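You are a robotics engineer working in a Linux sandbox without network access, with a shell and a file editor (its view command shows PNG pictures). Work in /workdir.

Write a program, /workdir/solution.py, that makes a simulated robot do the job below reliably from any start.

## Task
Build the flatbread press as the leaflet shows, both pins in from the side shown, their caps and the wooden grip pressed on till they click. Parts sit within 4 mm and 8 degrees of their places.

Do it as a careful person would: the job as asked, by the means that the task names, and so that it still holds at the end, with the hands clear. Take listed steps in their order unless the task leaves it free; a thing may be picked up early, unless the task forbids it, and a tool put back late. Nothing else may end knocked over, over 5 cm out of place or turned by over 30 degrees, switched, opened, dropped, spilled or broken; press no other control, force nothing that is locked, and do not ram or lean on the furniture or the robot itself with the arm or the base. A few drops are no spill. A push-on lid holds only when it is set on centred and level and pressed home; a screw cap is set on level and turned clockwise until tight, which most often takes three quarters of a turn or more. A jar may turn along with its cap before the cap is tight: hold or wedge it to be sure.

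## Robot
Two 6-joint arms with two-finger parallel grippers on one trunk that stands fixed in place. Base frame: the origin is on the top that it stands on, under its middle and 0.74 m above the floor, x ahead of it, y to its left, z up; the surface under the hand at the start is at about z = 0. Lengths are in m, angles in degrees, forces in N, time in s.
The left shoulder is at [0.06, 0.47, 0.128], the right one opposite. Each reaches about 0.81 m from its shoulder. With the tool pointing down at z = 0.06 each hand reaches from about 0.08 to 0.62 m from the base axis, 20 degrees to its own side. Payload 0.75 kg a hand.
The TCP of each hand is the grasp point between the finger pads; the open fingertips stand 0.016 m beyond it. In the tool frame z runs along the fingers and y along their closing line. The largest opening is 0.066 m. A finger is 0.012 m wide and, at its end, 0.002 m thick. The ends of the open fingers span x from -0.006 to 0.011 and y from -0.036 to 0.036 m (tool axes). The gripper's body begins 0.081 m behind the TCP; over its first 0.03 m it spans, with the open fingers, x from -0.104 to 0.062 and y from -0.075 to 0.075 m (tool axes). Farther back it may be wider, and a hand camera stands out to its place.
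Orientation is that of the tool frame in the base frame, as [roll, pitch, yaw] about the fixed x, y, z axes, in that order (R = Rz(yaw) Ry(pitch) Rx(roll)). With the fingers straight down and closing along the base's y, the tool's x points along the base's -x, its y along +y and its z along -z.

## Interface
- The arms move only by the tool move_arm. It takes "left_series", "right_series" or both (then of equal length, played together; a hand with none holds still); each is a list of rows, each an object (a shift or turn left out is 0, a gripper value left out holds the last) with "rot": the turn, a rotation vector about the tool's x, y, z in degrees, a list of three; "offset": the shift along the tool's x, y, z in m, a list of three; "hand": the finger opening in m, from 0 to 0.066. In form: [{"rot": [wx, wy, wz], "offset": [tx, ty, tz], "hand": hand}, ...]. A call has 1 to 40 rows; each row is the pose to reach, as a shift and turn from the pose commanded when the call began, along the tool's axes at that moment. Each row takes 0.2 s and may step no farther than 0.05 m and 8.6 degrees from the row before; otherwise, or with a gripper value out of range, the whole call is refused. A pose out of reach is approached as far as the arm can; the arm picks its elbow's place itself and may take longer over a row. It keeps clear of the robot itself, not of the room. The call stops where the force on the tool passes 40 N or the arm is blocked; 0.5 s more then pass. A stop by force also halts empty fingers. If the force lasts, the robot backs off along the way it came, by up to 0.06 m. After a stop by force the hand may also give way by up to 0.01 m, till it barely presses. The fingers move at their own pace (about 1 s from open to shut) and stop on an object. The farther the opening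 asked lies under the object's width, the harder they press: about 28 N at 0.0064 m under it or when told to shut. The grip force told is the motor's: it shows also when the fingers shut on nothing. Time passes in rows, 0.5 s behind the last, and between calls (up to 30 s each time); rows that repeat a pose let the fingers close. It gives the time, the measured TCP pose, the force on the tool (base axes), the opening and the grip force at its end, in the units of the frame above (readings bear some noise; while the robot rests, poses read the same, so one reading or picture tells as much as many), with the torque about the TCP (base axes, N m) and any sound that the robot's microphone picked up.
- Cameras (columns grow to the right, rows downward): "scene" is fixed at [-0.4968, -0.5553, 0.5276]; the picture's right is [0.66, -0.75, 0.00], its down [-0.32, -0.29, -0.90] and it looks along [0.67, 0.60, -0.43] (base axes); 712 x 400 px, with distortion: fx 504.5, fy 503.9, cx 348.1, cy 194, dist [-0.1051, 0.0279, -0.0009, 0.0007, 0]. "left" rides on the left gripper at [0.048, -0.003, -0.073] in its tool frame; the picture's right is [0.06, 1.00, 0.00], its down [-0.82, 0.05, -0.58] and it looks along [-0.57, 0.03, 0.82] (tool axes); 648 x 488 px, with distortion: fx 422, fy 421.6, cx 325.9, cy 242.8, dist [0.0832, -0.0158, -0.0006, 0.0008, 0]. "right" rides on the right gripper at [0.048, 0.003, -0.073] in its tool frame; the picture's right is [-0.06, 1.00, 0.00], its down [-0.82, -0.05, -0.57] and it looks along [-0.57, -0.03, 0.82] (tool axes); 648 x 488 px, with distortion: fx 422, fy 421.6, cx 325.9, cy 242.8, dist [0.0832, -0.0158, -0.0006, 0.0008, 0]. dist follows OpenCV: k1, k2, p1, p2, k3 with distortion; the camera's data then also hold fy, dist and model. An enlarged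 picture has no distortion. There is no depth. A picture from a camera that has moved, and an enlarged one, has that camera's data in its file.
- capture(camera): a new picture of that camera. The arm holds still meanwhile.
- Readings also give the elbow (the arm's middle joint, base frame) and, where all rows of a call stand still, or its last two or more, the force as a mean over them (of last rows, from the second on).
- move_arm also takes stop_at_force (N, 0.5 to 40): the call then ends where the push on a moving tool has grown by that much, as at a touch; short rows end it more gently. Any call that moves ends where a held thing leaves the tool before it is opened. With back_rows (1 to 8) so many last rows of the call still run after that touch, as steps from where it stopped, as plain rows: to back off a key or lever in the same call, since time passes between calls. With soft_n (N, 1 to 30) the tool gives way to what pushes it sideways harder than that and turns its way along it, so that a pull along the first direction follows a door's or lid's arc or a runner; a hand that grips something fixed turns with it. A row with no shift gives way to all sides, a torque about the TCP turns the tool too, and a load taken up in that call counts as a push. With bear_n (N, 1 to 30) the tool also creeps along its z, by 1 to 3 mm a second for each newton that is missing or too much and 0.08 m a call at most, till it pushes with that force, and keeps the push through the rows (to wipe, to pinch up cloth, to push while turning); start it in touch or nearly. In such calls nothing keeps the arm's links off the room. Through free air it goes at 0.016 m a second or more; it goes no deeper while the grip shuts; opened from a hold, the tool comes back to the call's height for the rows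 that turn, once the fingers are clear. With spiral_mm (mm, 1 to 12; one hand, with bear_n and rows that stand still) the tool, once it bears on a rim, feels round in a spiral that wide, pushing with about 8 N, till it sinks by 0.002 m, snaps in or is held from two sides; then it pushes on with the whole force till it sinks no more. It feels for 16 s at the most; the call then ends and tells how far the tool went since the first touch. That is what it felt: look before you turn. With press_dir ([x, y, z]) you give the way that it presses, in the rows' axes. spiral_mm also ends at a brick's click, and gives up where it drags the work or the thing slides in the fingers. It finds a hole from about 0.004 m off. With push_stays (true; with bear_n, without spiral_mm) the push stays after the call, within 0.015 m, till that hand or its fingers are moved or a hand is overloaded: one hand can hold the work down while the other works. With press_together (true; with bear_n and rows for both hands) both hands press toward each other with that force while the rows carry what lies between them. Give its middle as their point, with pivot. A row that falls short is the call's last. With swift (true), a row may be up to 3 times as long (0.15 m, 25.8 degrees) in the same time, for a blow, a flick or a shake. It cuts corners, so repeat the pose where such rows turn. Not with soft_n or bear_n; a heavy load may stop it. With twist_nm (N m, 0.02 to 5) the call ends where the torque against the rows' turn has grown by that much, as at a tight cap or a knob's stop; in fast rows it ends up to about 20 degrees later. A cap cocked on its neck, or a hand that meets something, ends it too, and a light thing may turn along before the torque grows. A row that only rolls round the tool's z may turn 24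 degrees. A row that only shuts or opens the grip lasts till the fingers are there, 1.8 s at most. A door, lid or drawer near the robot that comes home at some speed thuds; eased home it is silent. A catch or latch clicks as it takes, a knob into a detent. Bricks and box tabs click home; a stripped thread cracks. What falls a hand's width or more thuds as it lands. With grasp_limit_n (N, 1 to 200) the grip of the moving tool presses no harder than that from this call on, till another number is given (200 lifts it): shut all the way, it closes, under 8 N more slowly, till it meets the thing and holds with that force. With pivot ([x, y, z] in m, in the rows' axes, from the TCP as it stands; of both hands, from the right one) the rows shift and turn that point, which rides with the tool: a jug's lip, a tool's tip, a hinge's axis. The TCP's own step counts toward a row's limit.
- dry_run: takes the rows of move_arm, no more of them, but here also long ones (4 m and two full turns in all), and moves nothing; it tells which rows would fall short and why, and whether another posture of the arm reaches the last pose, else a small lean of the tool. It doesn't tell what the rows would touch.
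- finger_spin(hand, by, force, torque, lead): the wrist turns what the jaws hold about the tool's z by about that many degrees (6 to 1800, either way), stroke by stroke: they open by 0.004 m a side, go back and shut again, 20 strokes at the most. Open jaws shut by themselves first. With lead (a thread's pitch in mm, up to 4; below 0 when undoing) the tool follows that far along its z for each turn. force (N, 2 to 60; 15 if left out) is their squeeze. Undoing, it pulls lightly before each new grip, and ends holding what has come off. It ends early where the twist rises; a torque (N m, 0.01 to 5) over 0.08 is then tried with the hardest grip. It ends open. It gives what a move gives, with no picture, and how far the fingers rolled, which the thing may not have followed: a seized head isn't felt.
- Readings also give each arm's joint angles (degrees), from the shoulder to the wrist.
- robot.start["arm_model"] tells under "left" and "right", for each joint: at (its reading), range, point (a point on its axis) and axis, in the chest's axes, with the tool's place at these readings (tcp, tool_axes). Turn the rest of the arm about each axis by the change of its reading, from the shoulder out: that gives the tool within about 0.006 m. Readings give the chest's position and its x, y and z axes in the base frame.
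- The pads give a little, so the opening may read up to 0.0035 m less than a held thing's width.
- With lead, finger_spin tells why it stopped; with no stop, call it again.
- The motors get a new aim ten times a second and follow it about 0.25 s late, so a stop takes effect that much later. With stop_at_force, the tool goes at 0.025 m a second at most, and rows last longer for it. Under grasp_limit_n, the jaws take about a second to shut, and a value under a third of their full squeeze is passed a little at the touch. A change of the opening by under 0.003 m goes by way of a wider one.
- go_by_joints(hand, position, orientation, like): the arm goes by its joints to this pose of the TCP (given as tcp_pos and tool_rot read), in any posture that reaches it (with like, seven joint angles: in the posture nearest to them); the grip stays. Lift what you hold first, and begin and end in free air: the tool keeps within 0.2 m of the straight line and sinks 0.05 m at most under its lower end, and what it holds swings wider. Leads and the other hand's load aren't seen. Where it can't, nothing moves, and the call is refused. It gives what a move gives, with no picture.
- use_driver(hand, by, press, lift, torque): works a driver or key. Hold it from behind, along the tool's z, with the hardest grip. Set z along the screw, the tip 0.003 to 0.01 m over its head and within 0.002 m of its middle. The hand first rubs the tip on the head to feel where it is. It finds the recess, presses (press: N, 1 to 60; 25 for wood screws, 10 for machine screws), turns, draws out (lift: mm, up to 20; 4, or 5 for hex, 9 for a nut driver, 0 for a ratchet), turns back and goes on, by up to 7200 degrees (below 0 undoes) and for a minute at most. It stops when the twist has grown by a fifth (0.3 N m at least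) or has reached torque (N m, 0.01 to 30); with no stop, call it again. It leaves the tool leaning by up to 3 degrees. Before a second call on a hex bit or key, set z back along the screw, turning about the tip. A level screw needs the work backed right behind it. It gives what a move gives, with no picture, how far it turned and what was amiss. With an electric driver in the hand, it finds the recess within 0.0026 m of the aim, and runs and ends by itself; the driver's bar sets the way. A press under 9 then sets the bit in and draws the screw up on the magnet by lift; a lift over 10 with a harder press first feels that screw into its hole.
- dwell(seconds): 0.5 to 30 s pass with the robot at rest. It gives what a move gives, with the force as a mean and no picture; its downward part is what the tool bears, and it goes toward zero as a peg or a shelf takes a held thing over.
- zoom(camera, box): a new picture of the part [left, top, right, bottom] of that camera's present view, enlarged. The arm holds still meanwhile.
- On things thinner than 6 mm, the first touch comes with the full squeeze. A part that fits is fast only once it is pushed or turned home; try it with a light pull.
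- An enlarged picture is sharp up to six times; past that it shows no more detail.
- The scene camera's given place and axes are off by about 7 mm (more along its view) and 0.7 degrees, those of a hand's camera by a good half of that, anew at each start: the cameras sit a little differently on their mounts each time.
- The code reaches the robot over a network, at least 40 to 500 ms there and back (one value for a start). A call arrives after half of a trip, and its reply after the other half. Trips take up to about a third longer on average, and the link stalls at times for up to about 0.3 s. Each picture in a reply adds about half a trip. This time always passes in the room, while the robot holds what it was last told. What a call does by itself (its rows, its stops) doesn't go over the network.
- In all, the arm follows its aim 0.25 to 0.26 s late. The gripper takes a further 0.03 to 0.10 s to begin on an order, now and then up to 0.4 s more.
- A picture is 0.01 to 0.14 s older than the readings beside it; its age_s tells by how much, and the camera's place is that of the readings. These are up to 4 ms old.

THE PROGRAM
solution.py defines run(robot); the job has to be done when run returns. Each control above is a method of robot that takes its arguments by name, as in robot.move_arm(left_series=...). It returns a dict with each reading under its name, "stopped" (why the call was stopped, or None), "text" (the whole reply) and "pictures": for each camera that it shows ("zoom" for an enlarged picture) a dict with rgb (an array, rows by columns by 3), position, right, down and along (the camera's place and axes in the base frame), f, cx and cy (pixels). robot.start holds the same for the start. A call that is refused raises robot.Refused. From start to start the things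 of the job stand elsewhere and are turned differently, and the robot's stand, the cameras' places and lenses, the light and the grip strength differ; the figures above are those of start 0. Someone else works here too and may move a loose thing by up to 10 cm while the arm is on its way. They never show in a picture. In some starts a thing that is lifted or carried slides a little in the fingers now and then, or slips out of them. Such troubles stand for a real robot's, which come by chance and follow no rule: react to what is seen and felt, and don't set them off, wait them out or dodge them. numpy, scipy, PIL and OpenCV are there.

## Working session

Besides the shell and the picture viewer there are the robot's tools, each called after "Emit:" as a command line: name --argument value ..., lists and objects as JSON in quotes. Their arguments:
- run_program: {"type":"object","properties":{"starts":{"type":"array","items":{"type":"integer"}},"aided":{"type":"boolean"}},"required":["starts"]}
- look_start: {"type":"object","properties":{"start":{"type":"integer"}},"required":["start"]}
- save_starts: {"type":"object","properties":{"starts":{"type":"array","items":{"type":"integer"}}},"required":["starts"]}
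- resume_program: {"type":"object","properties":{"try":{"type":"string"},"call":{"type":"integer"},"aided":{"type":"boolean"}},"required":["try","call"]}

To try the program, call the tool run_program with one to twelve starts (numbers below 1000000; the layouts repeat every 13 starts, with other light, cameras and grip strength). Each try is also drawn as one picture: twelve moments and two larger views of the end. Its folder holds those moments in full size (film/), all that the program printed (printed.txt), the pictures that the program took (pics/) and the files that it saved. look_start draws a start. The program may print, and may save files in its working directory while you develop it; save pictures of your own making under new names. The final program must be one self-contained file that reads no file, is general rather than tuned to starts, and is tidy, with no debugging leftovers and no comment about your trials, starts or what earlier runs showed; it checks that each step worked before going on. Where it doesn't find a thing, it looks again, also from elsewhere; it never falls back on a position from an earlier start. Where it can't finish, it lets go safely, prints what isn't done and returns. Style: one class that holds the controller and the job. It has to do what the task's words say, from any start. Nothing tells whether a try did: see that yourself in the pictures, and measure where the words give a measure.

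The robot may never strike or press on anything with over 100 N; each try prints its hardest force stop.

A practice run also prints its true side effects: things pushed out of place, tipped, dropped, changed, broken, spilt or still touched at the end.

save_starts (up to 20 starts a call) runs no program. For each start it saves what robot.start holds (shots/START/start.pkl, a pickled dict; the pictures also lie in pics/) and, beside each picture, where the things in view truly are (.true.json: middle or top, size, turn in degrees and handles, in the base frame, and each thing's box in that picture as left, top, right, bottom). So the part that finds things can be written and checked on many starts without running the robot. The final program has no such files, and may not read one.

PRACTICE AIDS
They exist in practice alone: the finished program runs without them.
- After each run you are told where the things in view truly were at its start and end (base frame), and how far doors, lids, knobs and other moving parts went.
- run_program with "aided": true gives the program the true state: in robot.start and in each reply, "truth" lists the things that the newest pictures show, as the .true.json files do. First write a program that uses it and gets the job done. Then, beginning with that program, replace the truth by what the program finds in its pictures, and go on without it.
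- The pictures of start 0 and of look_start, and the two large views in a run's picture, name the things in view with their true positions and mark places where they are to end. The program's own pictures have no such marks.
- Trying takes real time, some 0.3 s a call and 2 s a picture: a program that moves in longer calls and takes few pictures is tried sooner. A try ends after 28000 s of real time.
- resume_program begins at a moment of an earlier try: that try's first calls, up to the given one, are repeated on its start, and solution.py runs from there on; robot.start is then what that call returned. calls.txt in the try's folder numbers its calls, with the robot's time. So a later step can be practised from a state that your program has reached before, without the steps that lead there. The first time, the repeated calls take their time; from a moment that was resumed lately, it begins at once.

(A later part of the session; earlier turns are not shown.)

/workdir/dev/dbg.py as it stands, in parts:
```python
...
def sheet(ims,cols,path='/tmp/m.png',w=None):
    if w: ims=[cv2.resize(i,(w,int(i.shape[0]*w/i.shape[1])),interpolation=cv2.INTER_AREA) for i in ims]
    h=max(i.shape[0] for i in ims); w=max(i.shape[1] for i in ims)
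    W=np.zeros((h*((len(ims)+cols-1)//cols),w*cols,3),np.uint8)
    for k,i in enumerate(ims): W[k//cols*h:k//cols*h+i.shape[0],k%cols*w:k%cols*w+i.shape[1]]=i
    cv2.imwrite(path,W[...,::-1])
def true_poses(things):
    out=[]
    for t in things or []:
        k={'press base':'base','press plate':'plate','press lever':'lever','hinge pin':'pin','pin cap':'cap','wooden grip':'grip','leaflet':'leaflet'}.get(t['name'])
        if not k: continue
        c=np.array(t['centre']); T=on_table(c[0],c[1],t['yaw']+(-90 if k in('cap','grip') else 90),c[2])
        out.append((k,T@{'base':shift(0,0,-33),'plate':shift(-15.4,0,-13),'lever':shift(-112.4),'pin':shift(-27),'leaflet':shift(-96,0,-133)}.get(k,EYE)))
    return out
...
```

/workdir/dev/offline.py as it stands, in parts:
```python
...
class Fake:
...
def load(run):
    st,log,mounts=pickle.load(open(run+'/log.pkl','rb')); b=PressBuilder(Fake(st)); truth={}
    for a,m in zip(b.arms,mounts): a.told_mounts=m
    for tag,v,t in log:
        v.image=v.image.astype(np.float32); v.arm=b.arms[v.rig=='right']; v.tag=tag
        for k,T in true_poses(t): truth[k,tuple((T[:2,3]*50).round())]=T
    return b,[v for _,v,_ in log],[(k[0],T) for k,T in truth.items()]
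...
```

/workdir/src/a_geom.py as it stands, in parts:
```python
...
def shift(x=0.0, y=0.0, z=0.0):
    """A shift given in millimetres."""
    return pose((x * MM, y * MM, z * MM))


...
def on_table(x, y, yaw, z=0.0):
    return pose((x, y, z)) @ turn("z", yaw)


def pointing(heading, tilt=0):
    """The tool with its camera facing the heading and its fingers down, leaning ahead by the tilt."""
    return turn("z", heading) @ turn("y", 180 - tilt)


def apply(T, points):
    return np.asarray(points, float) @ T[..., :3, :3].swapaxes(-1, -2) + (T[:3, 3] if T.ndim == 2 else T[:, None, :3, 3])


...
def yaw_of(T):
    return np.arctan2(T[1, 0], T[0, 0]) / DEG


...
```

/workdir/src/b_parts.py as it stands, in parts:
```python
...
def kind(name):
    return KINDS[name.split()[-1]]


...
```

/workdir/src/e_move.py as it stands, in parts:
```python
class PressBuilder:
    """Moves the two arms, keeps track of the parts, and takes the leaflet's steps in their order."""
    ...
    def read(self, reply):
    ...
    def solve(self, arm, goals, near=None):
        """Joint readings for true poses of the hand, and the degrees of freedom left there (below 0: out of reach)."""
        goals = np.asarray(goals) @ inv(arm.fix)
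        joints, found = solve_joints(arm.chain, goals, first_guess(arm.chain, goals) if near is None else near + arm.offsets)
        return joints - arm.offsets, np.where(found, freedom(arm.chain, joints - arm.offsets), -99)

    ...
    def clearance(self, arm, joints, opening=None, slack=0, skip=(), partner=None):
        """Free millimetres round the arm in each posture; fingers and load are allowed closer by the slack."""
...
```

```bash
cd /workdir; cat src/f_look.py; cat dev/load.py dev/dbg.py dev/offline.py dev/mont.py
```

```text
    def camera(self, view):
        return self.tool(view.arm, view.joints) @ view.mount

    def screens(self, view):
        """What the hand that took a view hides of it."""
        return [(view.rig, finger_shape(round(view.width)), 1.5 * MM)]

    def hunt(self, view, name, place, turns, radius, loose=spread(1, 0.25)):
        """Seeks a part near a place in a view, turned by any of the given angles and shifted by up to a radius in mm.

        Gives the share of its outline that is in sight and that matches, and its pose as seen from the hand.
        """
        part, tool, best = kind(name), self.tool(view.arm, view.joints), None
        middle, pivot = np.array(part.middle) * MM, shift(*part.middle)
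        scale = view.focal[0] * MM / max(apply(inv(tool @ view.mount) @ place, middle)[2], 0.05)
        grain = max(1 / scale, np.clip(part.size / 80, 0.7, 2.5))
        maps, view.bodies = edge_maps(view, grain * scale), [(name, part.form, None)] + self.screens(view)
        fingers = [(finger_shape(round(view.width)), inv(view.mount), 1.5 * MM)]
        ties = [(view.rig, None, tool, loose)]
        for reach in (radius, 4 * grain):
            camera, scored = tool @ view.mount, []
            for angle in turns:
                guess = place @ pivot @ turn("z", angle) @ inv(pivot)
                edge = outline(part.form, view, inv(camera) @ guess, fingers, 100)
                if edge.share > 0.3:
                    slide, score = best_slide(maps, grain * scale, edge, reach * scale)
                    centre = apply(guess, middle)
                    moved = onto_level(view, camera, project(view, apply(inv(camera), centre)) + slide, centre[2])[0][0]
                    scored.append((score * edge.share ** 0.3, pose(moved - centre) @ guess))
            starts = []
            for least in (0, 160, 9, 9):
                starts += [guess for _, guess in sorted(scored, key=lambda entry: -entry[0])
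                           if all(apart(guess, other)[1] > least for other in starts)][:1]
            for guess in starts:
                fit = fit_poses({view.rig: camera @ inv(view.mount), name: guess}, [view], ties + [(name, None, guess, LYING)],
                                np.array([4, 2.5, 1.5, 0.8]) * grain)
                seen = inv(fit.poses[view.rig]) @ fit.poses[name]
                share = outline(part.form, view, inv(view.mount) @ seen, fingers).share
                if best is None or fit.match[name] * share ** 0.2 > best.match * best.share ** 0.2:
                    best = Bag(match=fit.match[name], share=share, seen=seen, place=self.tool(view.arm, view.joints) @ seen)
                    tool, place = fit.poses[view.rig], fit.poses[name]
            if best is None or best.match < 0.35:
                break
        return best

    def spot(self, view, name, loose=spread(1, 0.25)):
        """All the places at which a view shows a part of this kind, wherever they are."""
        part = kind(name)
        finds = [self.hunt(view, name, on_table(x, y, 0, part.level * MM) @ shift(-part.middle[0]),
                           range(0, 360, 4 if part.size > 100 else 10), 6 + part.size / 6, loose)
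                 for x, y, _ in patches(view, self.camera(view), part)]
        return sorted((find for find in finds if find and find.match > 0.72 and find.share > 0.55), key=lambda find: -find.match)

    def gauge_camera(self, arm, views):
        """Finds how the camera sits on the hand, from the fingers' outlines at several openings."""
        for view in views:
            view.bodies = [("fingers", fingertip_shape(view.width), None)]
        ties = [(arm.hand, None, EYE, spread(0.01, 0.01)), ("fingers", None, EYE, spread(5, 0.25))]
        best = None
        for depth, aside, ahead in product((0, -6, 6), (0, -4, 4), (0, -3, 3)):
            fit = fit_poses({arm.hand: EYE, "fingers": shift(ahead - 0.7 * depth, aside, depth)}, views, ties, (8, 5, 3, 2, 1))
            best = fit if best is None or fit.match["fingers"] > best.match["fingers"] else best
            if best.match["fingers"] > 0.95:
                break
        if best.match["fingers"] > 0.88:
            arm.mount = inv(best.poses["fingers"]) @ arm.mount
        return best.match["fingers"] > 0.88

    def gauge_joints(self, sights):
        """Finds the errors of the joints' readings from sights (view, base as seen from the hand); gives the worst miss."""
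        told = {arm.hand: from_twist(to_twist(np.array(arm.told_mounts)).mean(0)) for arm in self.arms}
        for view, _ in sights:
            view.joints = solve_joints(view.arm.chain, view.told @ inv(told[view.rig]), view.joints)[0]

        def misses(x):
            for arm, mine in zip(self.arms, x[:24].reshape(2, 12)):
                arm.offsets, arm.fix = mine[:6], from_twist(mine[6:])
            self.places["base"] = base = on_table(x[24], x[25], x[26] / DEG)
            errors = [to_twist(inv(base) @ self.tool(view.arm, view.joints) @ seen) / spread(0.8, 0.3) for view, seen in sights]
            return np.r_[np.ravel(errors), x[:24] / np.tile(np.r_[np.ones(6) * 3 * DEG, spread(1.5, 0.6)], 2)]

        base = self.places["base"]
        x = least_squares(misses, np.r_[np.zeros(24), base[:2, 3], yaw_of(base) * DEG], loss="soft_l1", f_scale=2, x_scale=0.01).x
        return np.abs(misses(x)[:-24]).reshape(-1, 6).max(1)

    def look_for_base(self, arm, round_):
        """Gauges the hand's camera over the middle of the table, and finds the base from there."""
        side = np.sign(arm.chain.points[0, 1])
        gauged = False
        for x, y, heading in ((0.19, 0.04, -90), (0.2, -0.06, -60), (0.17, 0.14, -120), (0.26, 0.04, -30), (0.1, 0.1, -150)):
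            if self.face(arm, (x, y * side, 0), 0.36, ((heading + 25 * round_) * side, -10)):
                views = [self.shoot(arm)]
                if not gauged:
                    self.set_fingers(arm, 24, rest=3)
                    gauged = self.gauge_camera(arm, views + [self.shoot(arm)])
                    views[0].mount = arm.mount
                finds = self.spot(views[0], "base", spread(10, 4)) if gauged else []
                if finds and finds[0].match > 0.78:
                    self.places["base"] = finds[0].place
                    return views[0], finds[0].seen
        raise RuntimeError("the base is not found")

    def calibrate(self):
        """Looks at the base from many postures of both arms, to learn where the hands truly are."""
        for round_ in range(3):
            sights = []
            for arm in self.arms:
                side = np.sign(arm.chain.points[0, 1])
                sights.append(self.look_for_base(arm, round_))
                for heading, tilt, distance in ((-15, -10, 0.28), (-50, 5, 0.26), (-90, -25, 0.26), (-125, 20, 0.27),
                                                (-165, -10, 0.28), (-75, 20, 0.3), (-140, -10, 0.3), (-35, -10, 0.3)):
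                    if sum(view.arm is arm for view, _ in sights) < 6 and self.face(
                            arm, apply(self.places["base"], (0, 0, 0.03)), distance, (heading * side, tilt)):
                        view = self.shoot(arm)
                        self.views.append(view)
                        for find in self.spot(view, "base", spread(8, 3))[:1]:
                            if find.match > 0.78:
                                sights.append((view, find.seen))
                                self.places["base"] = find.place
                self.park(arm)
            misses = self.gauge_joints(sights)
            good = [sight for sight, miss in zip(sights, misses) if miss < 3.5]
            if all(sum(view.arm is arm for view, _ in good) >= 5 for arm in self.arms):
                self.gauge_joints(good)
                return
        raise RuntimeError("the views of the base don't agree")

    def note(self, name, finds):
        """Enters found parts under the names of their kind that have no place yet."""
        for find in finds:
            known = [T for other, T in self.places.items() if other.split()[-1] == name]
            wanted = [other for other in PARTS if other.split()[-1] == name and other not in self.places]
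            centre = apply(find.place, np.array(kind(name).middle) * MM)
            clear = all(gap(kind(other).form, self.places[other], centre[None] + (0, 0, 0.004))[0] > 0
                        for other in ("leaflet", "rest", "base") if other in self.places and other != name and (name, other) != ("pin", "rest"))
            if wanted and clear and self.on_top(centre) and all(norm(T[:2, 3] - find.place[:2, 3]) > 0.017 for T in known):
                self.places[wanted[0]] = find.place

    def on_top(self, points, margin=0.0):
        """Whether points lie over the table, by a margin."""
        return (np.atleast_2d(points)[:, :2] @ self.table[:, :2].T + self.table[:, 2]).max() < -margin

    def stations(self, arm):
        """Points of the table on an arm's side that a search looks at, each with a heading."""
        side = np.sign(arm.chain.points[0, 1])
        return [((x, y * side, 0), heading * side) for x, y, heading in (
            (0.27, 0.19, -20), (0.22, 0.34, -75), (0.04, 0.27, -100), (0.12, 0.16, -90),
            (0.16, 0.27, 20), (0.02, 0.14, -150), (0.33, 0.3, -120), (0.2, 0.02, -90), (0.08, 0.3, -30))]

    def survey(self):
        """Maps the table, the leaflet's stand and all the loose parts."""
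        fresh = []
        for arm in self.arms:
            for target, heading in self.stations(arm)[:4]:
                if self.face(arm, target, 0.33, (heading, -10)):
                    fresh.append(self.shoot(arm))
            self.park(arm)
        bare = np.max([bare_table(view, self.camera(view)) for view in self.views + fresh], 0).astype(np.float32)
        self.table = ConvexHull(TABLE_GRID[cv2.morphologyEx(bare, cv2.MORPH_OPEN, np.ones((5, 5))) > 0.5][:, :2]).equations
        self.places["leaflet"] = leaflet_place(bare)
        for name in ("plate", "lever", "pin", "cap", "grip"):
            finds = [find for view in fresh for find in self.spot(view, name)]
            self.note(name, sorted(finds, key=lambda find: -find.match * find.share))
            if name == "pin":
                self.search("low pin")
                self.search("high pin")
                first, second = self.places["low pin"], self.places["high pin"]
                self.places["rest"] = on_table(*(first + second)[:2, 3] / 2, yaw_of(first + second), 0.016)
        for name in PARTS:
            self.search(name)
        self.floor = 0.0

    def search(self, name, near=None):
        """Looks from place after place for a part whose place isn't known, first round where it was last."""
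        spots = [(arm, *station) for arm in self.arms for station in self.stations(arm)[::-1]]
        if near is not None:
            arm = min(self.arms, key=lambda arm: norm(arm.chain.points[0] - near) + bool(arm.load))
            spots.sort(key=lambda spot: (spot[0] is not arm, norm(near - spot[1])))
            spots = [(arm, near, heading) for heading in (-60 * np.sign(arm.chain.points[0, 1]), -130 * np.sign(arm.chain.points[0, 1]))] + spots
        for arm, target, heading in spots:
            if name in self.places:
                return
            if not arm.load and self.face(arm, target, 0.3, (heading, -10)):
                self.note(name.split()[-1], self.spot(self.shoot(arm), name))
        if name not in self.places:
            raise RuntimeError(f"the {name} is not found")

    def inspect(self, arm, name):
        """Takes a close, whole look at a loose part, and finds it anew if it has gone."""
        part = kind(name)
        for attempt in range(6):
            place = self.places[name]
            centre = apply(place, np.array(part.middle) * MM)
            lens = make_view(self.robot.start["pictures"][arm.hand], arm.hand, arm.mount)

            def whole(_, joints):
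                camera = inv(self.tool(arm, joints) @ arm.mount)
                screens = [(finger_shape(OPEN), inv(arm.mount), 4 * MM), (self.stand, camera, 0)]
                return outline(part.form, lens, camera @ place, screens, 80).share > (0.97 if attempt < 3 else 0.8)

            across = 90 if part.size > 100 else 0
            heading = min((yaw_of(place) + across + flip + 25 * (attempt % 3) * (-1) ** attempt for flip in (0, 180)),
                          key=lambda h: abs(wrap(h + 70 * np.sign(arm.chain.points[0, 1]))))
            if not self.face(arm, centre, 0.16 + part.size * 0.45 * MM, (heading, 5), whole):
                continue
            view = self.shoot(arm, centre, part.size + 55)
            find = self.hunt(view, name, place, range(0, 360, 4 if part.size > 100 else 10), 14 + part.size / 8)
            if find and find.match > 0.72 and find.share > 0.8:
                self.places[name] = find.place
                if name.split()[-1] not in ("cap", "grip"):
                    return
                half = np.max(part.form.skin[:, 0]) / MM
                bored = shows_bore(view, find.seen, half)
                print("bore", name, bored, (inv(find.seen) @ view.mount)[0, 3] > 0)
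                if bored is not None:
                    if (bored > 12) != ((inv(find.seen) @ view.mount)[0, 3] > 0):
                        self.places[name] = find.place @ turn("z", 180)
                    return
            else:
                del self.places[name]
                self.search(name, centre)
        raise RuntimeError(f"the {name} can't be made out")
import glob
exec(compile(''.join(open(f).read() for f in sorted(glob.glob('/workdir/src/*.py'))),'all','exec'))
exec(open('/workdir/dev/dbg.py').read())
class Rec:
    """Counts calls and keeps the last truth."""
    def __init__(s,robot,n=0):
        s.r=robot; s.start=robot.start; s.n=n; s.Refused=robot.Refused; s.truth=robot.start.get('truth'); s.last=robot.start; s.t=0; s.all_truth={}
    def __getattr__(s,name):
        def call(**kw):
            r=getattr(s.r,name)(**kw); s.n+=1
            if r.get('pictures'):
                s.truth=r.get('truth')
                for t in s.truth or []:
                    two=t['name'] in('hinge pin','pin cap')
                    s.all_truth[t['name'],tuple(np.round(np.array(t['centre'])*50)) if two else 0]=t
            if 't' in r: s.t=r['t']; s.last=r
            if r.get('stopped'): print('   #%d stopped: %s'%(s.n,r['stopped']))
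            for l in r['text'].split('\n'):
                if any(w in l.lower() for w in('sound','heard','click','thud')): print('   #%d %s'%(s.n,l))
            return r
        return call
class Dev(PressBuilder):
    """Saves overlays and checkpoints."""
    quiet=False
    def snap(s,im,tag):
        os.makedirs('ov',exist_ok=True); cv2.putText(im,'#%d %s'%(s.robot.n,tag),(5,18),0,0.55,(255,255,0),2); cv2.imwrite('ov/%04d_%s.jpg'%(s.robot.n,tag.split()[0]),im[...,::-1],[1,92])
    def hunt(s,view,name,*a,**k):
        f=super().hunt(view,name,*a,**k)
        if f and s.table is not None and s.floor==0: s.snap(draw(view,{view.rig:EYE,name:f.seen}),'%s %.2f %.2f'%(name.replace(' ','_'),f.match,f.share))
        return f
    def report(s,tag):
        out=[]
        for n,T in s.places.items():
            c=[(apart(Q,T),Q) for k,Q in s.truths() if k==n.split()[-1]]
            if c: d,Q=min(c,key=lambda x:x[0][0]); out.append('%s %.0f/%.0f'%(n,*d))
        print('#%d t=%.0f %s:'%(s.robot.n,s.robot.t,tag),', '.join(out))
    def truths(s): return true_poses(s.robot.all_truth.values())
    def save(s,tag):
        d={k:v for k,v in s.__dict__.items() if k not in('robot','views')}
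        pickle.dump((s.robot.n,{k:v for k,v in s.robot.start.items()},d),open('ck_%s.pkl'%tag,'wb')); print('checkpoint',tag,'call',s.robot.n)
def resume(robot,path,cls=Dev):
    n,start,d=pickle.load(open('/workdir/runs/'+path,'rb')); r=Rec(robot,n); r.start=start
    b=cls.__new__(cls); b.__dict__.update(d); b.robot=r; b.views=[]; return b
import pickle,json,time,sys,os
np.set_printoptions(suppress=True,linewidth=200,precision=3)
def draw(view,poses,up=1):
    im=cv2.resize((255*(np.clip(view.image,0,255)/255)**0.75).astype(np.uint8),None,fx=up,fy=up,interpolation=cv2.INTER_CUBIC)
    cam=inv(poses[view.rig]@view.mount); cols=[(0,255,0),(255,0,255),(0,255,255),(255,255,0),(255,128,0)]; k=0
    for body in view.bodies:
        n,f,m=body
        if m is not None: continue
        e=outline(f,view,cam@poses[n],[(b[1],cam@poses[b[0]],b[2] or 0.0003) for b in view.bodies if b is not body],most=400)
        for p in e.pixels:
            cv2.circle(im,tuple(int(round(c*16)) for c in (p+0.5)*up-0.5),12,cols[k%5],-1,cv2.LINE_AA,4)
        k+=1
    return im
def sheet(ims,cols,path='/tmp/m.png',w=None):
    if w: ims=[cv2.resize(i,(w,int(i.shape[0]*w/i.shape[1])),interpolation=cv2.INTER_AREA) for i in ims]
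    h=max(i.shape[0] for i in ims); w=max(i.shape[1] for i in ims)
    W=np.zeros((h*((len(ims)+cols-1)//cols),w*cols,3),np.uint8)
    for k,i in enumerate(ims): W[k//cols*h:k//cols*h+i.shape[0],k%cols*w:k%cols*w+i.shape[1]]=i
    cv2.imwrite(path,W[...,::-1])
def true_poses(things):
    out=[]
    for t in things or []:
        k={'press base':'base','press plate':'plate','press lever':'lever','hinge pin':'pin','pin cap':'cap','wooden grip':'grip','leaflet':'leaflet'}.get(t['name'])
        if not k: continue
        c=np.array(t['centre']); T=on_table(c[0],c[1],t['yaw']+(-90 if k in('cap','grip') else 90),c[2])
        out.append((k,T@{'base':shift(0,0,-33),'plate':shift(-15.4,0,-13),'lever':shift(-112.4),'pin':shift(-27),'leaflet':shift(-96,0,-133)}.get(k,EYE)))
    return out
def fmt(T):
    e=Rotation.from_matrix(T[:3,:3]).as_euler('xyz',degrees=True); return '[%.1f %.1f %.1f | %.1f %.1f %.1f]'%(*T[:3,3]*1000,*e)
exec(open('/workdir/dev/load.py').read())
class Fake:
    def __init__(s,st): s.start=st
def load(run):
    st,log,mounts=pickle.load(open(run+'/log.pkl','rb')); b=PressBuilder(Fake(st)); truth={}
    for a,m in zip(b.arms,mounts): a.told_mounts=m
    for tag,v,t in log:
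        v.image=v.image.astype(np.float32); v.arm=b.arms[v.rig=='right']; v.tag=tag
        for k,T in true_poses(t): truth[k,tuple((T[:2,3]*50).round())]=T
    return b,[v for _,v,_ in log],[(k[0],T) for k,T in truth.items()]
RUNS=['runs/008_start0']+sorted(glob.glob('runs/009_*'))
def calibrated(run):
    b,views,truth=load(run)
    for a,(m,o,f) in zip(b.arms,pickle.load(open(run+'/cal.pkl','rb'))): a.mount,a.offsets,a.fix=m,o,f
    for v in views:
        v.mount=v.arm.mount; v.joints=solve_joints(v.arm.chain,v.told@inv(from_twist(to_twist(np.array(v.arm.told_mounts)).mean(0))),v.joints)[0]
    return b,[v for v in views if v.tag!='narrow'],truth
import sys
from PIL import Image, ImageDraw
def mont(fs,out,cols=2,w=648):
    ims=[Image.open(f).convert('RGB') for f in fs]
    ims=[i.resize((w,int(i.height*w/i.width)),Image.LANCZOS) if i.width!=w else i for i in ims]
    h=max(i.height for i in ims); rows=(len(ims)+cols-1)//cols
    W=Image.new('RGB',(w*cols,h*rows))
    for k,(f,i) in enumerate(zip(fs,ims)):
        ImageDraw.Draw(i).text((4,4),f.split('/')[-1],fill=(255,0,255))
        W.paste(i,((k%cols)*w,(k//cols)*h))
    W.save(out)
if __name__=='__main__':
    mont(sys.argv[3:],'/tmp/m.png',int(sys.argv[1]),int(sys.argv[2]))
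```

View /workdir/start0/pics/000_scene.png

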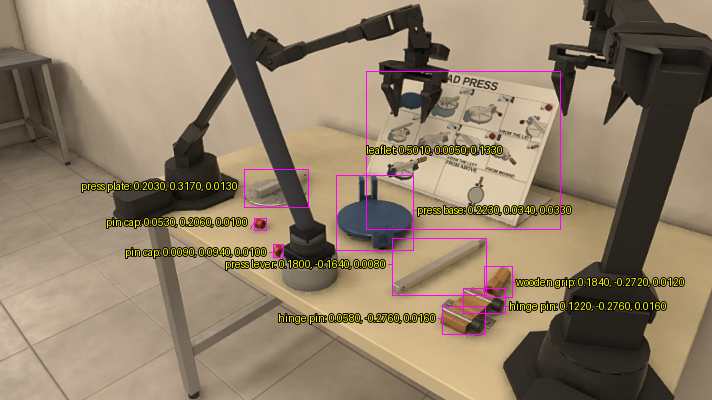

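```bash
cd /workdir; ls runs/010_start3 runs/010_start3/ov runs/010_start0/ov | head -120; cat runs/010_start3/printed.txt; ls shots | head -40; cat shots/0/*scene.true.json 2>/dev/null | head -60; ls shots/0
```

```text
runs/010_start0/ov:
0090_plate.jpg
0092_low_pin.jpg
0094_low_cap.jpg
0096_lever.jpg
0098_high_pin.jpg
0100_high_cap.jpg
0102_grip.jpg

runs/010_start3:
calls.txt
ck_survey.pkl
film
film.png
ov
pics
printed.txt
solution.py

runs/010_start3/ov:
0086_plate.jpg
0088_low_pin.jpg
0090_low_cap.jpg
0092_lever.jpg
0094_lever.jpg
0096_lever.jpg
0098_lever.jpg
0100_lever.jpg
0102_lever.jpg
0104_lever.jpg
0106_lever.jpg
0110_lever.jpg
0112_lever.jpg
0114_lever.jpg
0116_lever.jpg
0118_lever.jpg
0120_high_pin.jpg
0122_high_cap.jpg
0124_grip.jpg
#38 t=78 cal: leaflet 106/3, base 2/0
#84 t=186 survey: leaflet 6/1, base 2/0, plate 4/1, lever 6/1, low pin 5/1, high pin 5/1, low cap 4/178, high cap 2/0, grip 5/1
checkpoint survey call 84
bore low cap 0.13967896 False
bore high cap 1.1661377 False
bore grip 29.31311 True
#124 t=282 close: leaflet 6/1, base 2/0, plate 3/0, low pin 5/2, high pin 5/0, low cap 4/1, high cap 4/0, grip 4/1, lever 3/0
47.725491122
0
1
10
11
12
2
3
4
5
6
7
8
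9
pics
start.pkl
```

```bash
cd /workdir; python3 dev/mont.py 3 540 runs/010_start3/ov/009[2468]_lever.jpg runs/010_start3/ov/010[02]_lever.jpg runs/010_start3/ov/011[068]_lever.jpg; python3 - <<'E'
import json,glob
for f in sorted(glob.glob('/workdir/shots/0/pics/*.true.json'))[:1]:
    print(f); print(open(f).read()[:1500])
E
```

```text
/workdir/shots/0/pics/000_left.true.json
{"time_s": 0.0, "things": [{"name": "press base", "centre": [0.223, 0.034, 0.033], "size": [0.16, 0.217, 0.066], "yaw": 139.0, "tilt": 0, "foot_top_z": [0.0, 0.066]}, {"name": "press plate", "centre": [0.203, 0.317, 0.013], "size": [0.152, 0.182, 0.026], "yaw": -88.0, "tilt": 0, "foot_top_z": [0.0, 0.026]}, {"name": "press lever", "centre": [0.18, -0.164, 0.008], "size": [0.016, 0.016, 0.246], "yaw": -98.0, "tilt": 90, "foot_top_z": [0.0, 0.016]}, {"name": "hinge pin", "centre": [0.058, -0.276, 0.016], "size": [0.02, 0.02, 0.07], "yaw": 0.0, "tilt": 90, "foot_top_z": [0.004, 0.028]}, {"name": "hinge pin", "centre": [0.122, -0.276, 0.016], "size": [0.02, 0.02, 0.07], "yaw": 0.0, "tilt": 90, "foot_top_z": [0.004, 0.028]}, {"name": "wooden grip", "centre": [0.184, -0.272, 0.012], "size": [0.026, 0.026, 0.068], "yaw": -84.0, "tilt": 90, "foot_top_z": [-0.005, 0.029]}, {"name": "pin cap", "centre": [0.009, 0.094, 0.01], "size": [0.021, 0.021, 0.018], "yaw": -24.0, "tilt": 90, "foot_top_z": [-0.004, 0.023]}, {"name": "pin cap", "centre": [0.053, 0.206, 0.01], "size": [0.021, 0.021, 0.018], "yaw": 17.0, "tilt": 90, "foot_top_z": [-0.004, 0.023]}, {"name": "leaflet", "centre": [0.501, 0.005, 0.133], "size": [0.42, 0.193, 0.265], "yaw": -91.0, "tilt": 0, "foot_top_z": [0.0, 0.265], "box": [-15, 98, 614, 499]}]}
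```

View /tmp/m.png

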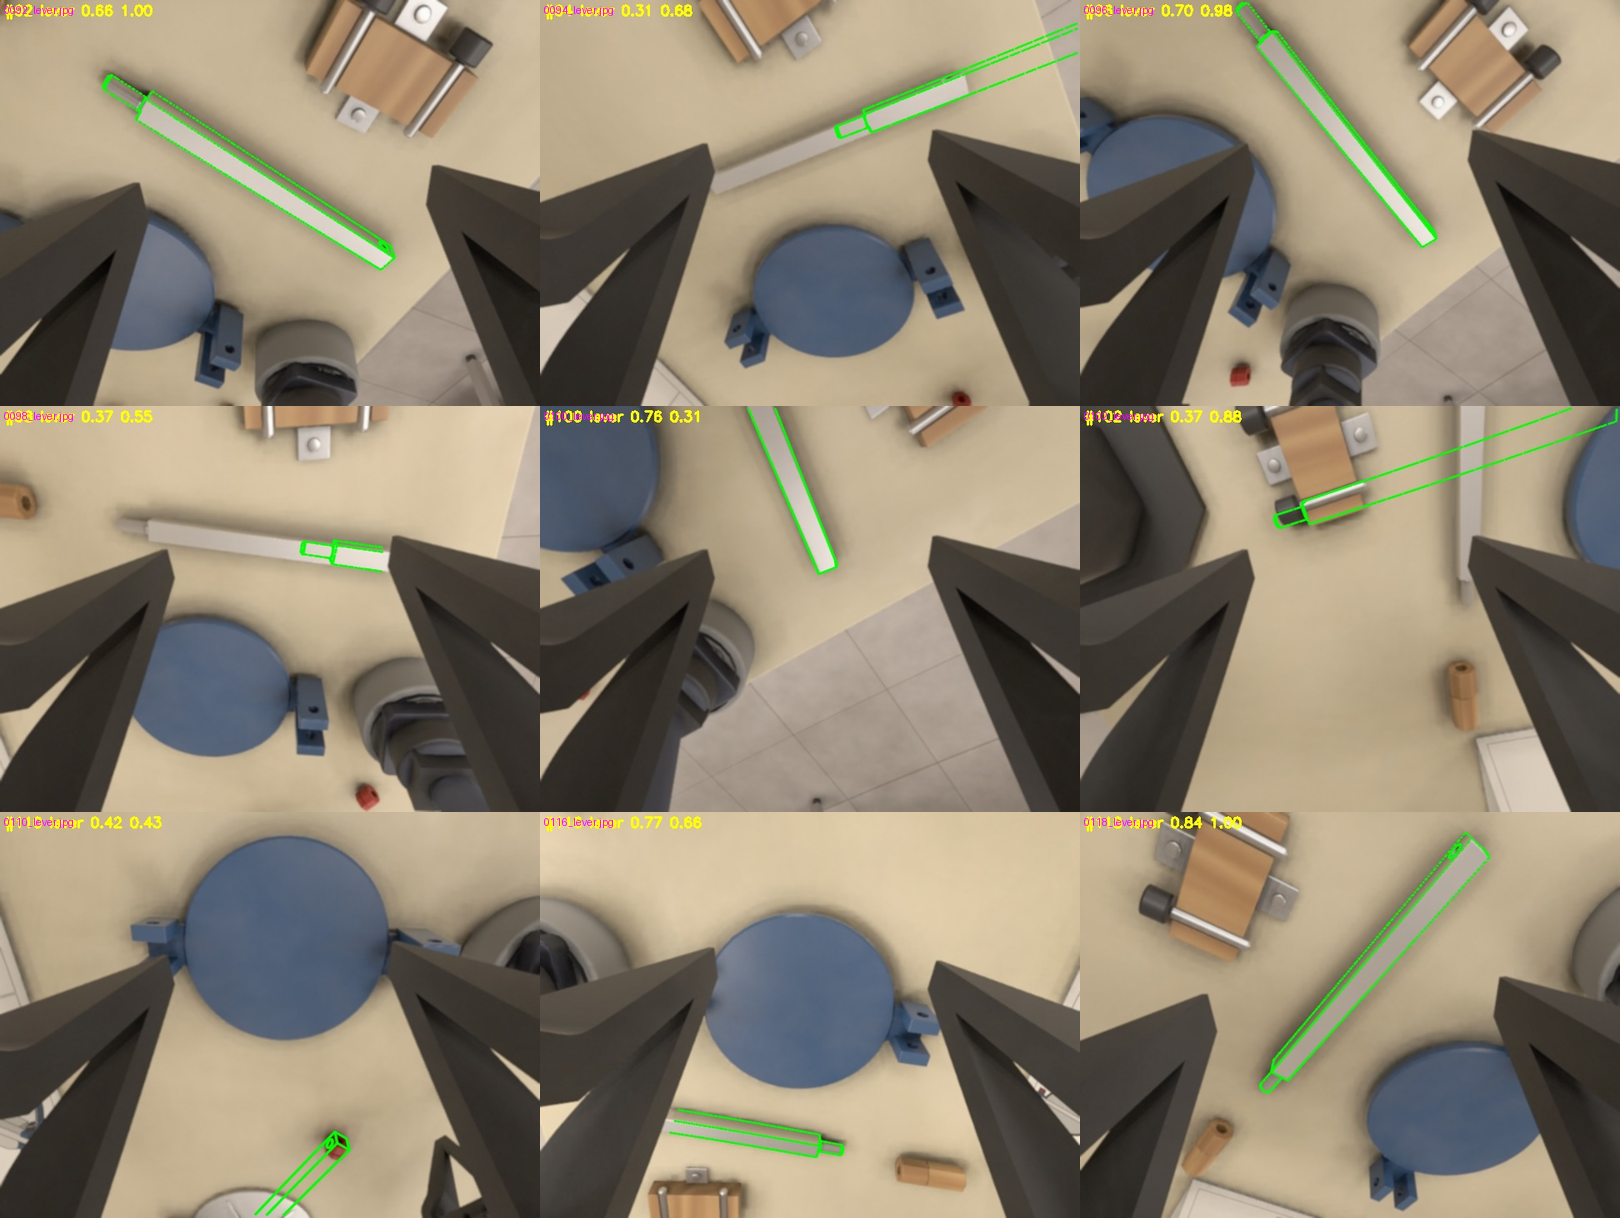

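```bash
cd /workdir; cat > /tmp/lay.py <<'E'
exec(open('/workdir/dev/offline.py').read())
ims=[]
for s in range(13):
    st=pickle.load(open(f'shots/{s}/start.pkl','rb'))
    b=PressBuilder(Fake(st))
    if s==0: print(b.arms[0].chain.limits/DEG, b.arms[0].chain.points, b.arms[0].chain.axes)
    th=json.load(open(f'shots/{s}/pics/000_scene.true.json'))['things']
    im=np.full((400,560,3),255,np.uint8)
    px=lambda p:(np.c_[280-p[:,1]*480,280-p[:,0]*480]).astype(np.int32)
    for k,T in true_poses(th)+[('stand',EYE)]:
        form=b.stand if k=='stand' else KINDS[k].form
        for _,pc in form.solids:
            cv2.polylines(im,[cv2.convexHull(px(apply(T,pc.points)))],True,{'base':(0,0,255),'cap':(255,0,0),'grip':(200,120,0)}.get(k,(0,0,0)),1)
        if k in('base','cap','grip'): 
            a,c=px(apply(T,[(0,0,0),(0.06,0,0)])); cv2.arrowedLine(im,tuple(a),tuple(c),(0,160,0),1)
    cv2.putText(im,f'{s} sh {b.arms[0].chain.points[0,:2].round(3)}',(5,15),0,0.5,(0,0,0)); ims.append(im)
sheet(ims,4,w=460)
E
python3 /tmp/lay.py
```

```text
[[-175. -104.    2. -175. -105. -175.]
 [ 175.   70.  178.  175.  126.  175.]] [[0.06  0.47  0.08 ]
 [0.06  0.47  0.128]
 [0.191 0.278 0.327]
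 [0.298 0.12  0.387]
 [0.352 0.042 0.417]
 [0.35  0.044 0.313]] [[ 0.     0.    -1.   ]
 [ 0.827  0.563  0.   ]
 [ 0.827  0.563  0.   ]
 [-0.537  0.788 -0.302]
 [ 0.827  0.563 -0.001]
 [ 0.014 -0.02   1.   ]]
```

View /tmp/m.png

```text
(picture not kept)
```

```bash
cd /workdir; cat > /tmp/feas.py <<'E'
exec(open('/workdir/dev/offline.py').read())
def world(s):
    st=pickle.load(open(f'shots/{s}/start.pkl','rb'))
    b=PressBuilder(Fake(st)); b.floor=0; b.places={}
    th=json.load(open(f'shots/{s}/pics/000_scene.true.json'))['things']
    for k,T in true_poses(th):
        n=k if k not in('pin','cap') else ('low ' if 'low '+k not in b.places else 'high ')+k
        b.places[n]=T
    f,g=b.places['low pin'],b.places['high pin']; b.places['rest']=on_table(*(f+g)[:2,3]/2,yaw_of(f+g),0.016)
    return b
if __name__=='__main__':
  tilts=np.array([-40,-20,0,10,20,30,40,50])
  for s in range(13):
    b=world(s); print('--',s)
    for n,pt in(('low pin',(-3.5,0,-4)),('high pin',(-3.5,0,-4)),('low cap',(0,0,1)),('high cap',(0,0,1)),('grip',(0,0,0))):
        T=b.places[n]; arm=b.arms[int(T[1,3]<0)]; out=[]
        for h in(0,180):
            goals=np.array([T@shift(*pt)@pointing(h,t)@inv(PAD) for t in tilts])
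            j,free=b.solve(arm,goals); c=b.clearance(arm,j,kind(n).width+14,slack=15,skip=(n,),partner=[])
            out.append(' '.join('%3d/%-3d'%(f,x) if f>-50 else '   -   ' for f,x in zip(free,c)))
        print('%-8s'%n,' | '.join(out))
E
python3 /tmp/feas.py
```

```text
-- 0
low pin   46/11   35/14   23/17   17/17   10/4     4/-8   -2/-18  -9/-32 |  -3/-37  -3/-33  -4/1    -4/17   -4/17   -4/14   -4/12   -4/10 
high pin  48/11   37/14   25/17   19/17   13/15    7/7     2/-11   0/-26 |   1/-32  12/-14  16/11   10/17    6/17    4/14    2/12    1/10 
low cap   24/-30  41/-18  41/-19  28/-13  15/9     4/18    0/17  -32/8   |  -4/18   15/18   11/0     8/-11   7/-16   6/-18   5/-29   6/-28
high cap  40/18   54/18   33/20   23/19   12/18    5/18    0/17  -22/15  |  -3/11   12/18   13/20    9/19    6/18    4/18    3/17    3/15 
grip      22/11   26/19   33/21   34/20   26/19   20/19   16/18   13/16  |  49/19   45/19   33/21   27/20   26/19   25/19   23/13   22/-2 
-- 1
low pin   51/11   47/14   33/17   30/17   30/17   33/17   32/17   26/16  |  32/16   30/17   33/17   39/17   35/17   28/14   23/12   19/10 
high pin  47/11   38/14   30/17   26/17   23/17   21/17   20/17   20/16  |  20/16   23/17   29/17   33/17   27/17   20/14   16/12   12/10 
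low cap   31/9    44/18   41/20   32/19   24/18   21/18   24/17   13/14  |  24/18   24/18   37/20   30/19   25/18   23/18   21/17   21/15 
high cap  35/18   48/18   38/20   29/19   21/18   18/18   21/17    8/15  |  22/18   21/18   33/20   26/19   21/18   18/18   17/17   16/15 
grip      38/12   30/19   24/20   22/17   21/12   20/13   21/13   16/13  |  21/12   21/13   24/20   27/20   30/19   23/19   17/18   12/16 
-- 2
low pin   49/11   40/14   32/17   29/17   26/17   24/17   23/17   21/16  |  22/16   25/17   31/17   35/17   29/17   22/14   17/12   14/10 
high pin  41/11   32/14   23/17   19/15   15/4    12/-5   11/-11  11/-20 |  11/-14  14/-1   22/17   27/17   19/17   14/14   10/12    7/10 
low cap   36/6    47/18   39/20   31/19   26/18   25/18   28/17   20/15  |  29/18   26/18   39/20   35/19   29/18   25/18   23/16   22/2  
high cap  33/-5   43/11   42/20   37/19   35/18   35/18   39/17   35/15  |  39/18   35/18   42/19   48/19   41/18   37/18   33/17   29/15 
grip      13/12   17/19   25/21   18/20   13/19   10/19    8/18    6/16  |  44/19   48/19   33/21   24/20   17/19   16/19   14/18    7/16 
-- 3
low pin   46/11   35/14   23/17   17/17   10/4     4/-8   -2/-18  -9/-33 |  -3/-37  -3/-33  -4/1    -4/17   -4/17   -4/14   -4/12   -4/10 
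high pin  48/11   37/14   25/17   19/17   13/15    7/7     2/-11   0/-27 |   1/-32  12/-15  16/11   10/17    6/17    4/14    2/12    1/10 
low cap   34/-14  48/3    38/10   28/19   20/18   17/18   20/17    6/15  |  21/18   20/18   32/20   25/19   21/17   18/-14  16/-14  15/-18
high cap  40/6    54/18   35/20   26/19   19/18   17/18   22/17    7/10  |  21/2    19/18   32/20   24/19   19/18   16/18   14/17   12/15 
grip      30/11   28/19   41/21   37/20   31/19   28/19   26/18   25/16  |  32/19   43/19   42/21   34/20   28/19   27/19   30/18   23/4  
-- 4
low pin   47/11   35/14   23/17   17/17   10/4     4/-8   -2/-18  -9/-33 |  -3/-37  -2/-33  -4/1    -4/17   -4/17   -4/14   -4/12   -4/10 
high pin  48/11   37/14   25/17   19/17   13/15    7/7     2/-11   0/-27 |   1/-32  12/-15  16/11   10/17    6/17    4/14    2/12    1/10 
low cap   40/9    54/18   33/20   22/19   11/18    1/18  -12/11  -35/-1  | -16/4    10/18    8/20    4/19    3/18    1/18    1/17    0/9  
high cap  46/18   35/18   23/20   17/15   11/4     5/-6    0/-16  -4/-38 |  -1/-38   9/-34  10/-2    5/17    3/18    1/18    0/11    0/-2 
grip      25/8    20/19   35/21   27/20   21/15   17/1    15/-14  13/-36 |  41/-57  53/-28  35/19   26/20   21/19   20/19   25/18   13/9  
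-- 5
low pin   47/11   35/14   23/17   17/17   10/4     4/-8   -2/-18  -9/-32 |  -3/-37  -2/-33  -4/1    -4/17   -4/17   -4/14   -4/12   -4/10 
high pin  48/11   37/14   25/17   19/17   13/15    7/7     2/-11   0/-27 |   1/-32  12/-15  16/11   10/17    6/17    4/14    2/12    1/8  
low cap   42/-3   51/18   33/20   22/19   12/18    5/18    0/17  -20/-2  |  -1/-4   12/18   12/20    7/19    5/18    3/18    2/11    1/0  
high cap  46/14   36/18   26/20   22/19   18/18   15/10   12/-1   12/-8  |  12/-5   17/18   26/20   28/19   20/18   14/18   11/14    8/9  
grip      19/8    18/19   30/21   22/20   17/19   13/19   11/18    9/-3  |  43/-32  52/7    34/21   25/20   18/19   17/19   20/13    9/5  
-- 6
low pin   40/11   33/14   28/17   26/17   25/17   24/17   25/17   19/16  |  25/16   25/17   28/17   30/17   33/17   26/14   20/12   15/10 
high pin  32/11   25/12   18/5    15/-5   14/-10  13/-10  14/-21  12/-27 |  14/-25  14/-10  17/1    20/10   24/13   18/12   12/12    8/10 
low cap   26/6    41/18   42/20   31/19   21/18   15/18   16/11    0/0   |  16/18   20/18   27/20   22/19   18/18   17/18   16/17   16/15 
high cap  36/18   51/18   37/20   26/19   18/18   14/18   18/17    0/15  |  16/18   17/18   28/20   21/19   17/18   14/18   13/11   12/1  
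grip      11/-25  13/-6   19/12   23/15   22/19   15/19   10/18    7/16  |  37/19   28/19   20/12   16/6    14/-3   12/-12  11/-21  12/-30
-- 7
low pin   47/11   35/14   23/17   17/17   10/4     4/-8   -2/-18  -9/-32 |  -3/-37  -3/-33  -4/1    -4/17   -4/17   -4/14   -4/12   -4/10 
high pin  48/11   37/14   25/17   19/17   13/15    7/7     2/-11   0/-27 |   1/-32  12/-15  16/11   10/17    6/17    4/14    2/12    1/10 
low cap   36/-5   51/8    36/18   26/19   17/18   13/18   16/16   -2/9   |  13/18   17/18   26/20   19/19   15/18   13/18   12/11   11/-3 
high cap  39/5    54/18   33/20   22/19   11/18    2/18  -11/17  -34/14  | -15/11   10/18    8/20    5/19    3/18    2/18    1/17    1/7  
grip      26/8    22/19   37/21   30/20   24/19   21/19   19/18   17/16  |  38/5    51/19   37/21   29/20   23/19   21/19   25/18   15/15 
-- 8
low pin   49/11   40/14   32/17   29/17   26/17   24/17   23/17   21/16  |  22/16   25/17   31/17   35/17   29/17   22/14   17/12   14/10 
high pin  42/11   32/14   23/17   19/15   15/4    12/-5   11/-11  11/-20 |  11/-14  14/-1   22/17   27/17   19/17   14/14   10/12    7/10 
low cap   33/6    51/18   36/20   23/19   10/18   -2/18  -39/17     -    |    -      9/18    1/20    0/19    0/18    0/18   -1/17   -1/15 
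high cap  47/18   47/18   35/20   33/19   33/18   37/18   42/17   31/15  |  42/18   33/18   35/19   40/19   42/18   34/18   29/17   25/15 
grip      13/-20  14/-2   20/12   24/15   24/19   16/19   12/18    8/16  |  37/19   29/19   21/12   18/6    15/0    13/-9   13/-19  14/-22
-- 9
low pin   46/11   35/14   23/17   17/17   10/4     4/-8   -2/-18  -9/-32 |  -3/-37  -3/-33  -4/1    -4/17   -4/17   -4/14   -4/12   -4/10 
high pin  48/11   37/14   25/17   19/17   13/15    7/7     2/-12   0/-27 |   1/-32  12/-15  16/11   10/17    6/17    4/14    2/12    1/10 
low cap   39/0    55/18   33/20   22/19    9/18   -4/18  -21/17  -43/11  | -23/11    0/18   -3/20   -3/19   -3/18   -4/18   -4/17   -4/0  
high cap  46/18   45/18   32/20   24/19   19/18   17/18   13/17   10/12  |  12/11   19/18   28/20   20/19   14/18   11/18    8/17    7/15 
grip       4/12   13/19   17/21   12/20    9/19    7/19    5/18    5/16  |  40/19   54/19   34/21   23/20   14/19    8/19    6/18  -13/16 
-- 10
low pin   47/11   48/14   33/17   27/17   24/17   26/17   23/17   21/16  |  22/16   24/17   33/17   32/17   24/17   19/14   16/12   13/10 
high pin  48/11   41/14   30/17   24/17   19/17   15/17   11/14    9/4   |  11/9    18/17   29/17   21/17   15/17   11/14    9/12    7/10 
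low cap   38/6    51/18   37/20   28/19   22/18   20/18   24/17   13/15  |  25/18   22/18   36/20   29/19   23/18   20/18   18/11   17/-4 
high cap  42/6    49/18   40/20   39/19   40/18   44/18   46/17   37/15  |  48/18   40/18   40/20   43/19   48/18   44/18   38/13   34/0  
grip      45/-3   48/7    38/21   36/20   37/19   41/19   44/18   35/16  |  46/19   37/19   38/21   42/20   48/12   40/0    34/-2   30/-4 
-- 11
low pin   43/11   34/14   25/17   21/17   17/12   15/3    13/-3   13/-13 |  13/-6   17/9    24/17   28/17   22/17   16/14   12/12    9/10 
high pin  38/11   28/14   18/8    13/0     8/-6    5/-16   2/-28   2/-39 |   2/-34   8/-9   17/-9   16/-2   10/11    6/14    4/12    2/10 
low cap   22/6    40/10   42/13   28/18   15/18    2/18  -10/17  -45/15  | -16/0    14/18    6/15    4/12    3/5     2/3     2/8     3/-4 
high cap  40/-4   52/11   37/20   30/19   26/18   27/18   31/17   24/15  |  31/18   26/18   37/20   37/19   30/18   26/18   23/17   21/9  
grip      10/-1   17/19   27/21   23/20   17/19   12/19    9/18    7/16  |  37/19   38/19   28/21   23/20   18/19   14/15   11/1     9/-4 
-- 12
low pin   43/11   34/14   25/17   21/17   17/12   15/3    13/-3   13/-13 |  13/-6   17/9    24/17   28/17   22/17   16/14   12/12    9/10 
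high pin  38/11   28/14   18/8    13/0     8/-6    5/-15   2/-28   2/-39 |   2/-33   7/-9   17/-9   16/-1   10/11    6/14    4/12    2/10 
low cap   13/18   32/18   45/20   32/19   18/18    3/18   -3/11     -    |  -9/18   11/18    3/20    2/19    1/18    1/18    1/17    0/15 
high cap  29/18   47/18   38/20   25/19   11/18   -2/18     -       -    |    -      8/18    1/20    0/19    0/18   -1/18   -1/13   -1/2  
grip      51/17   45/19   35/20   33/20   35/19   39/19   38/16   29/8   |  43/19   35/19   35/20   39/20   44/19   36/19   29/18   24/9  
```

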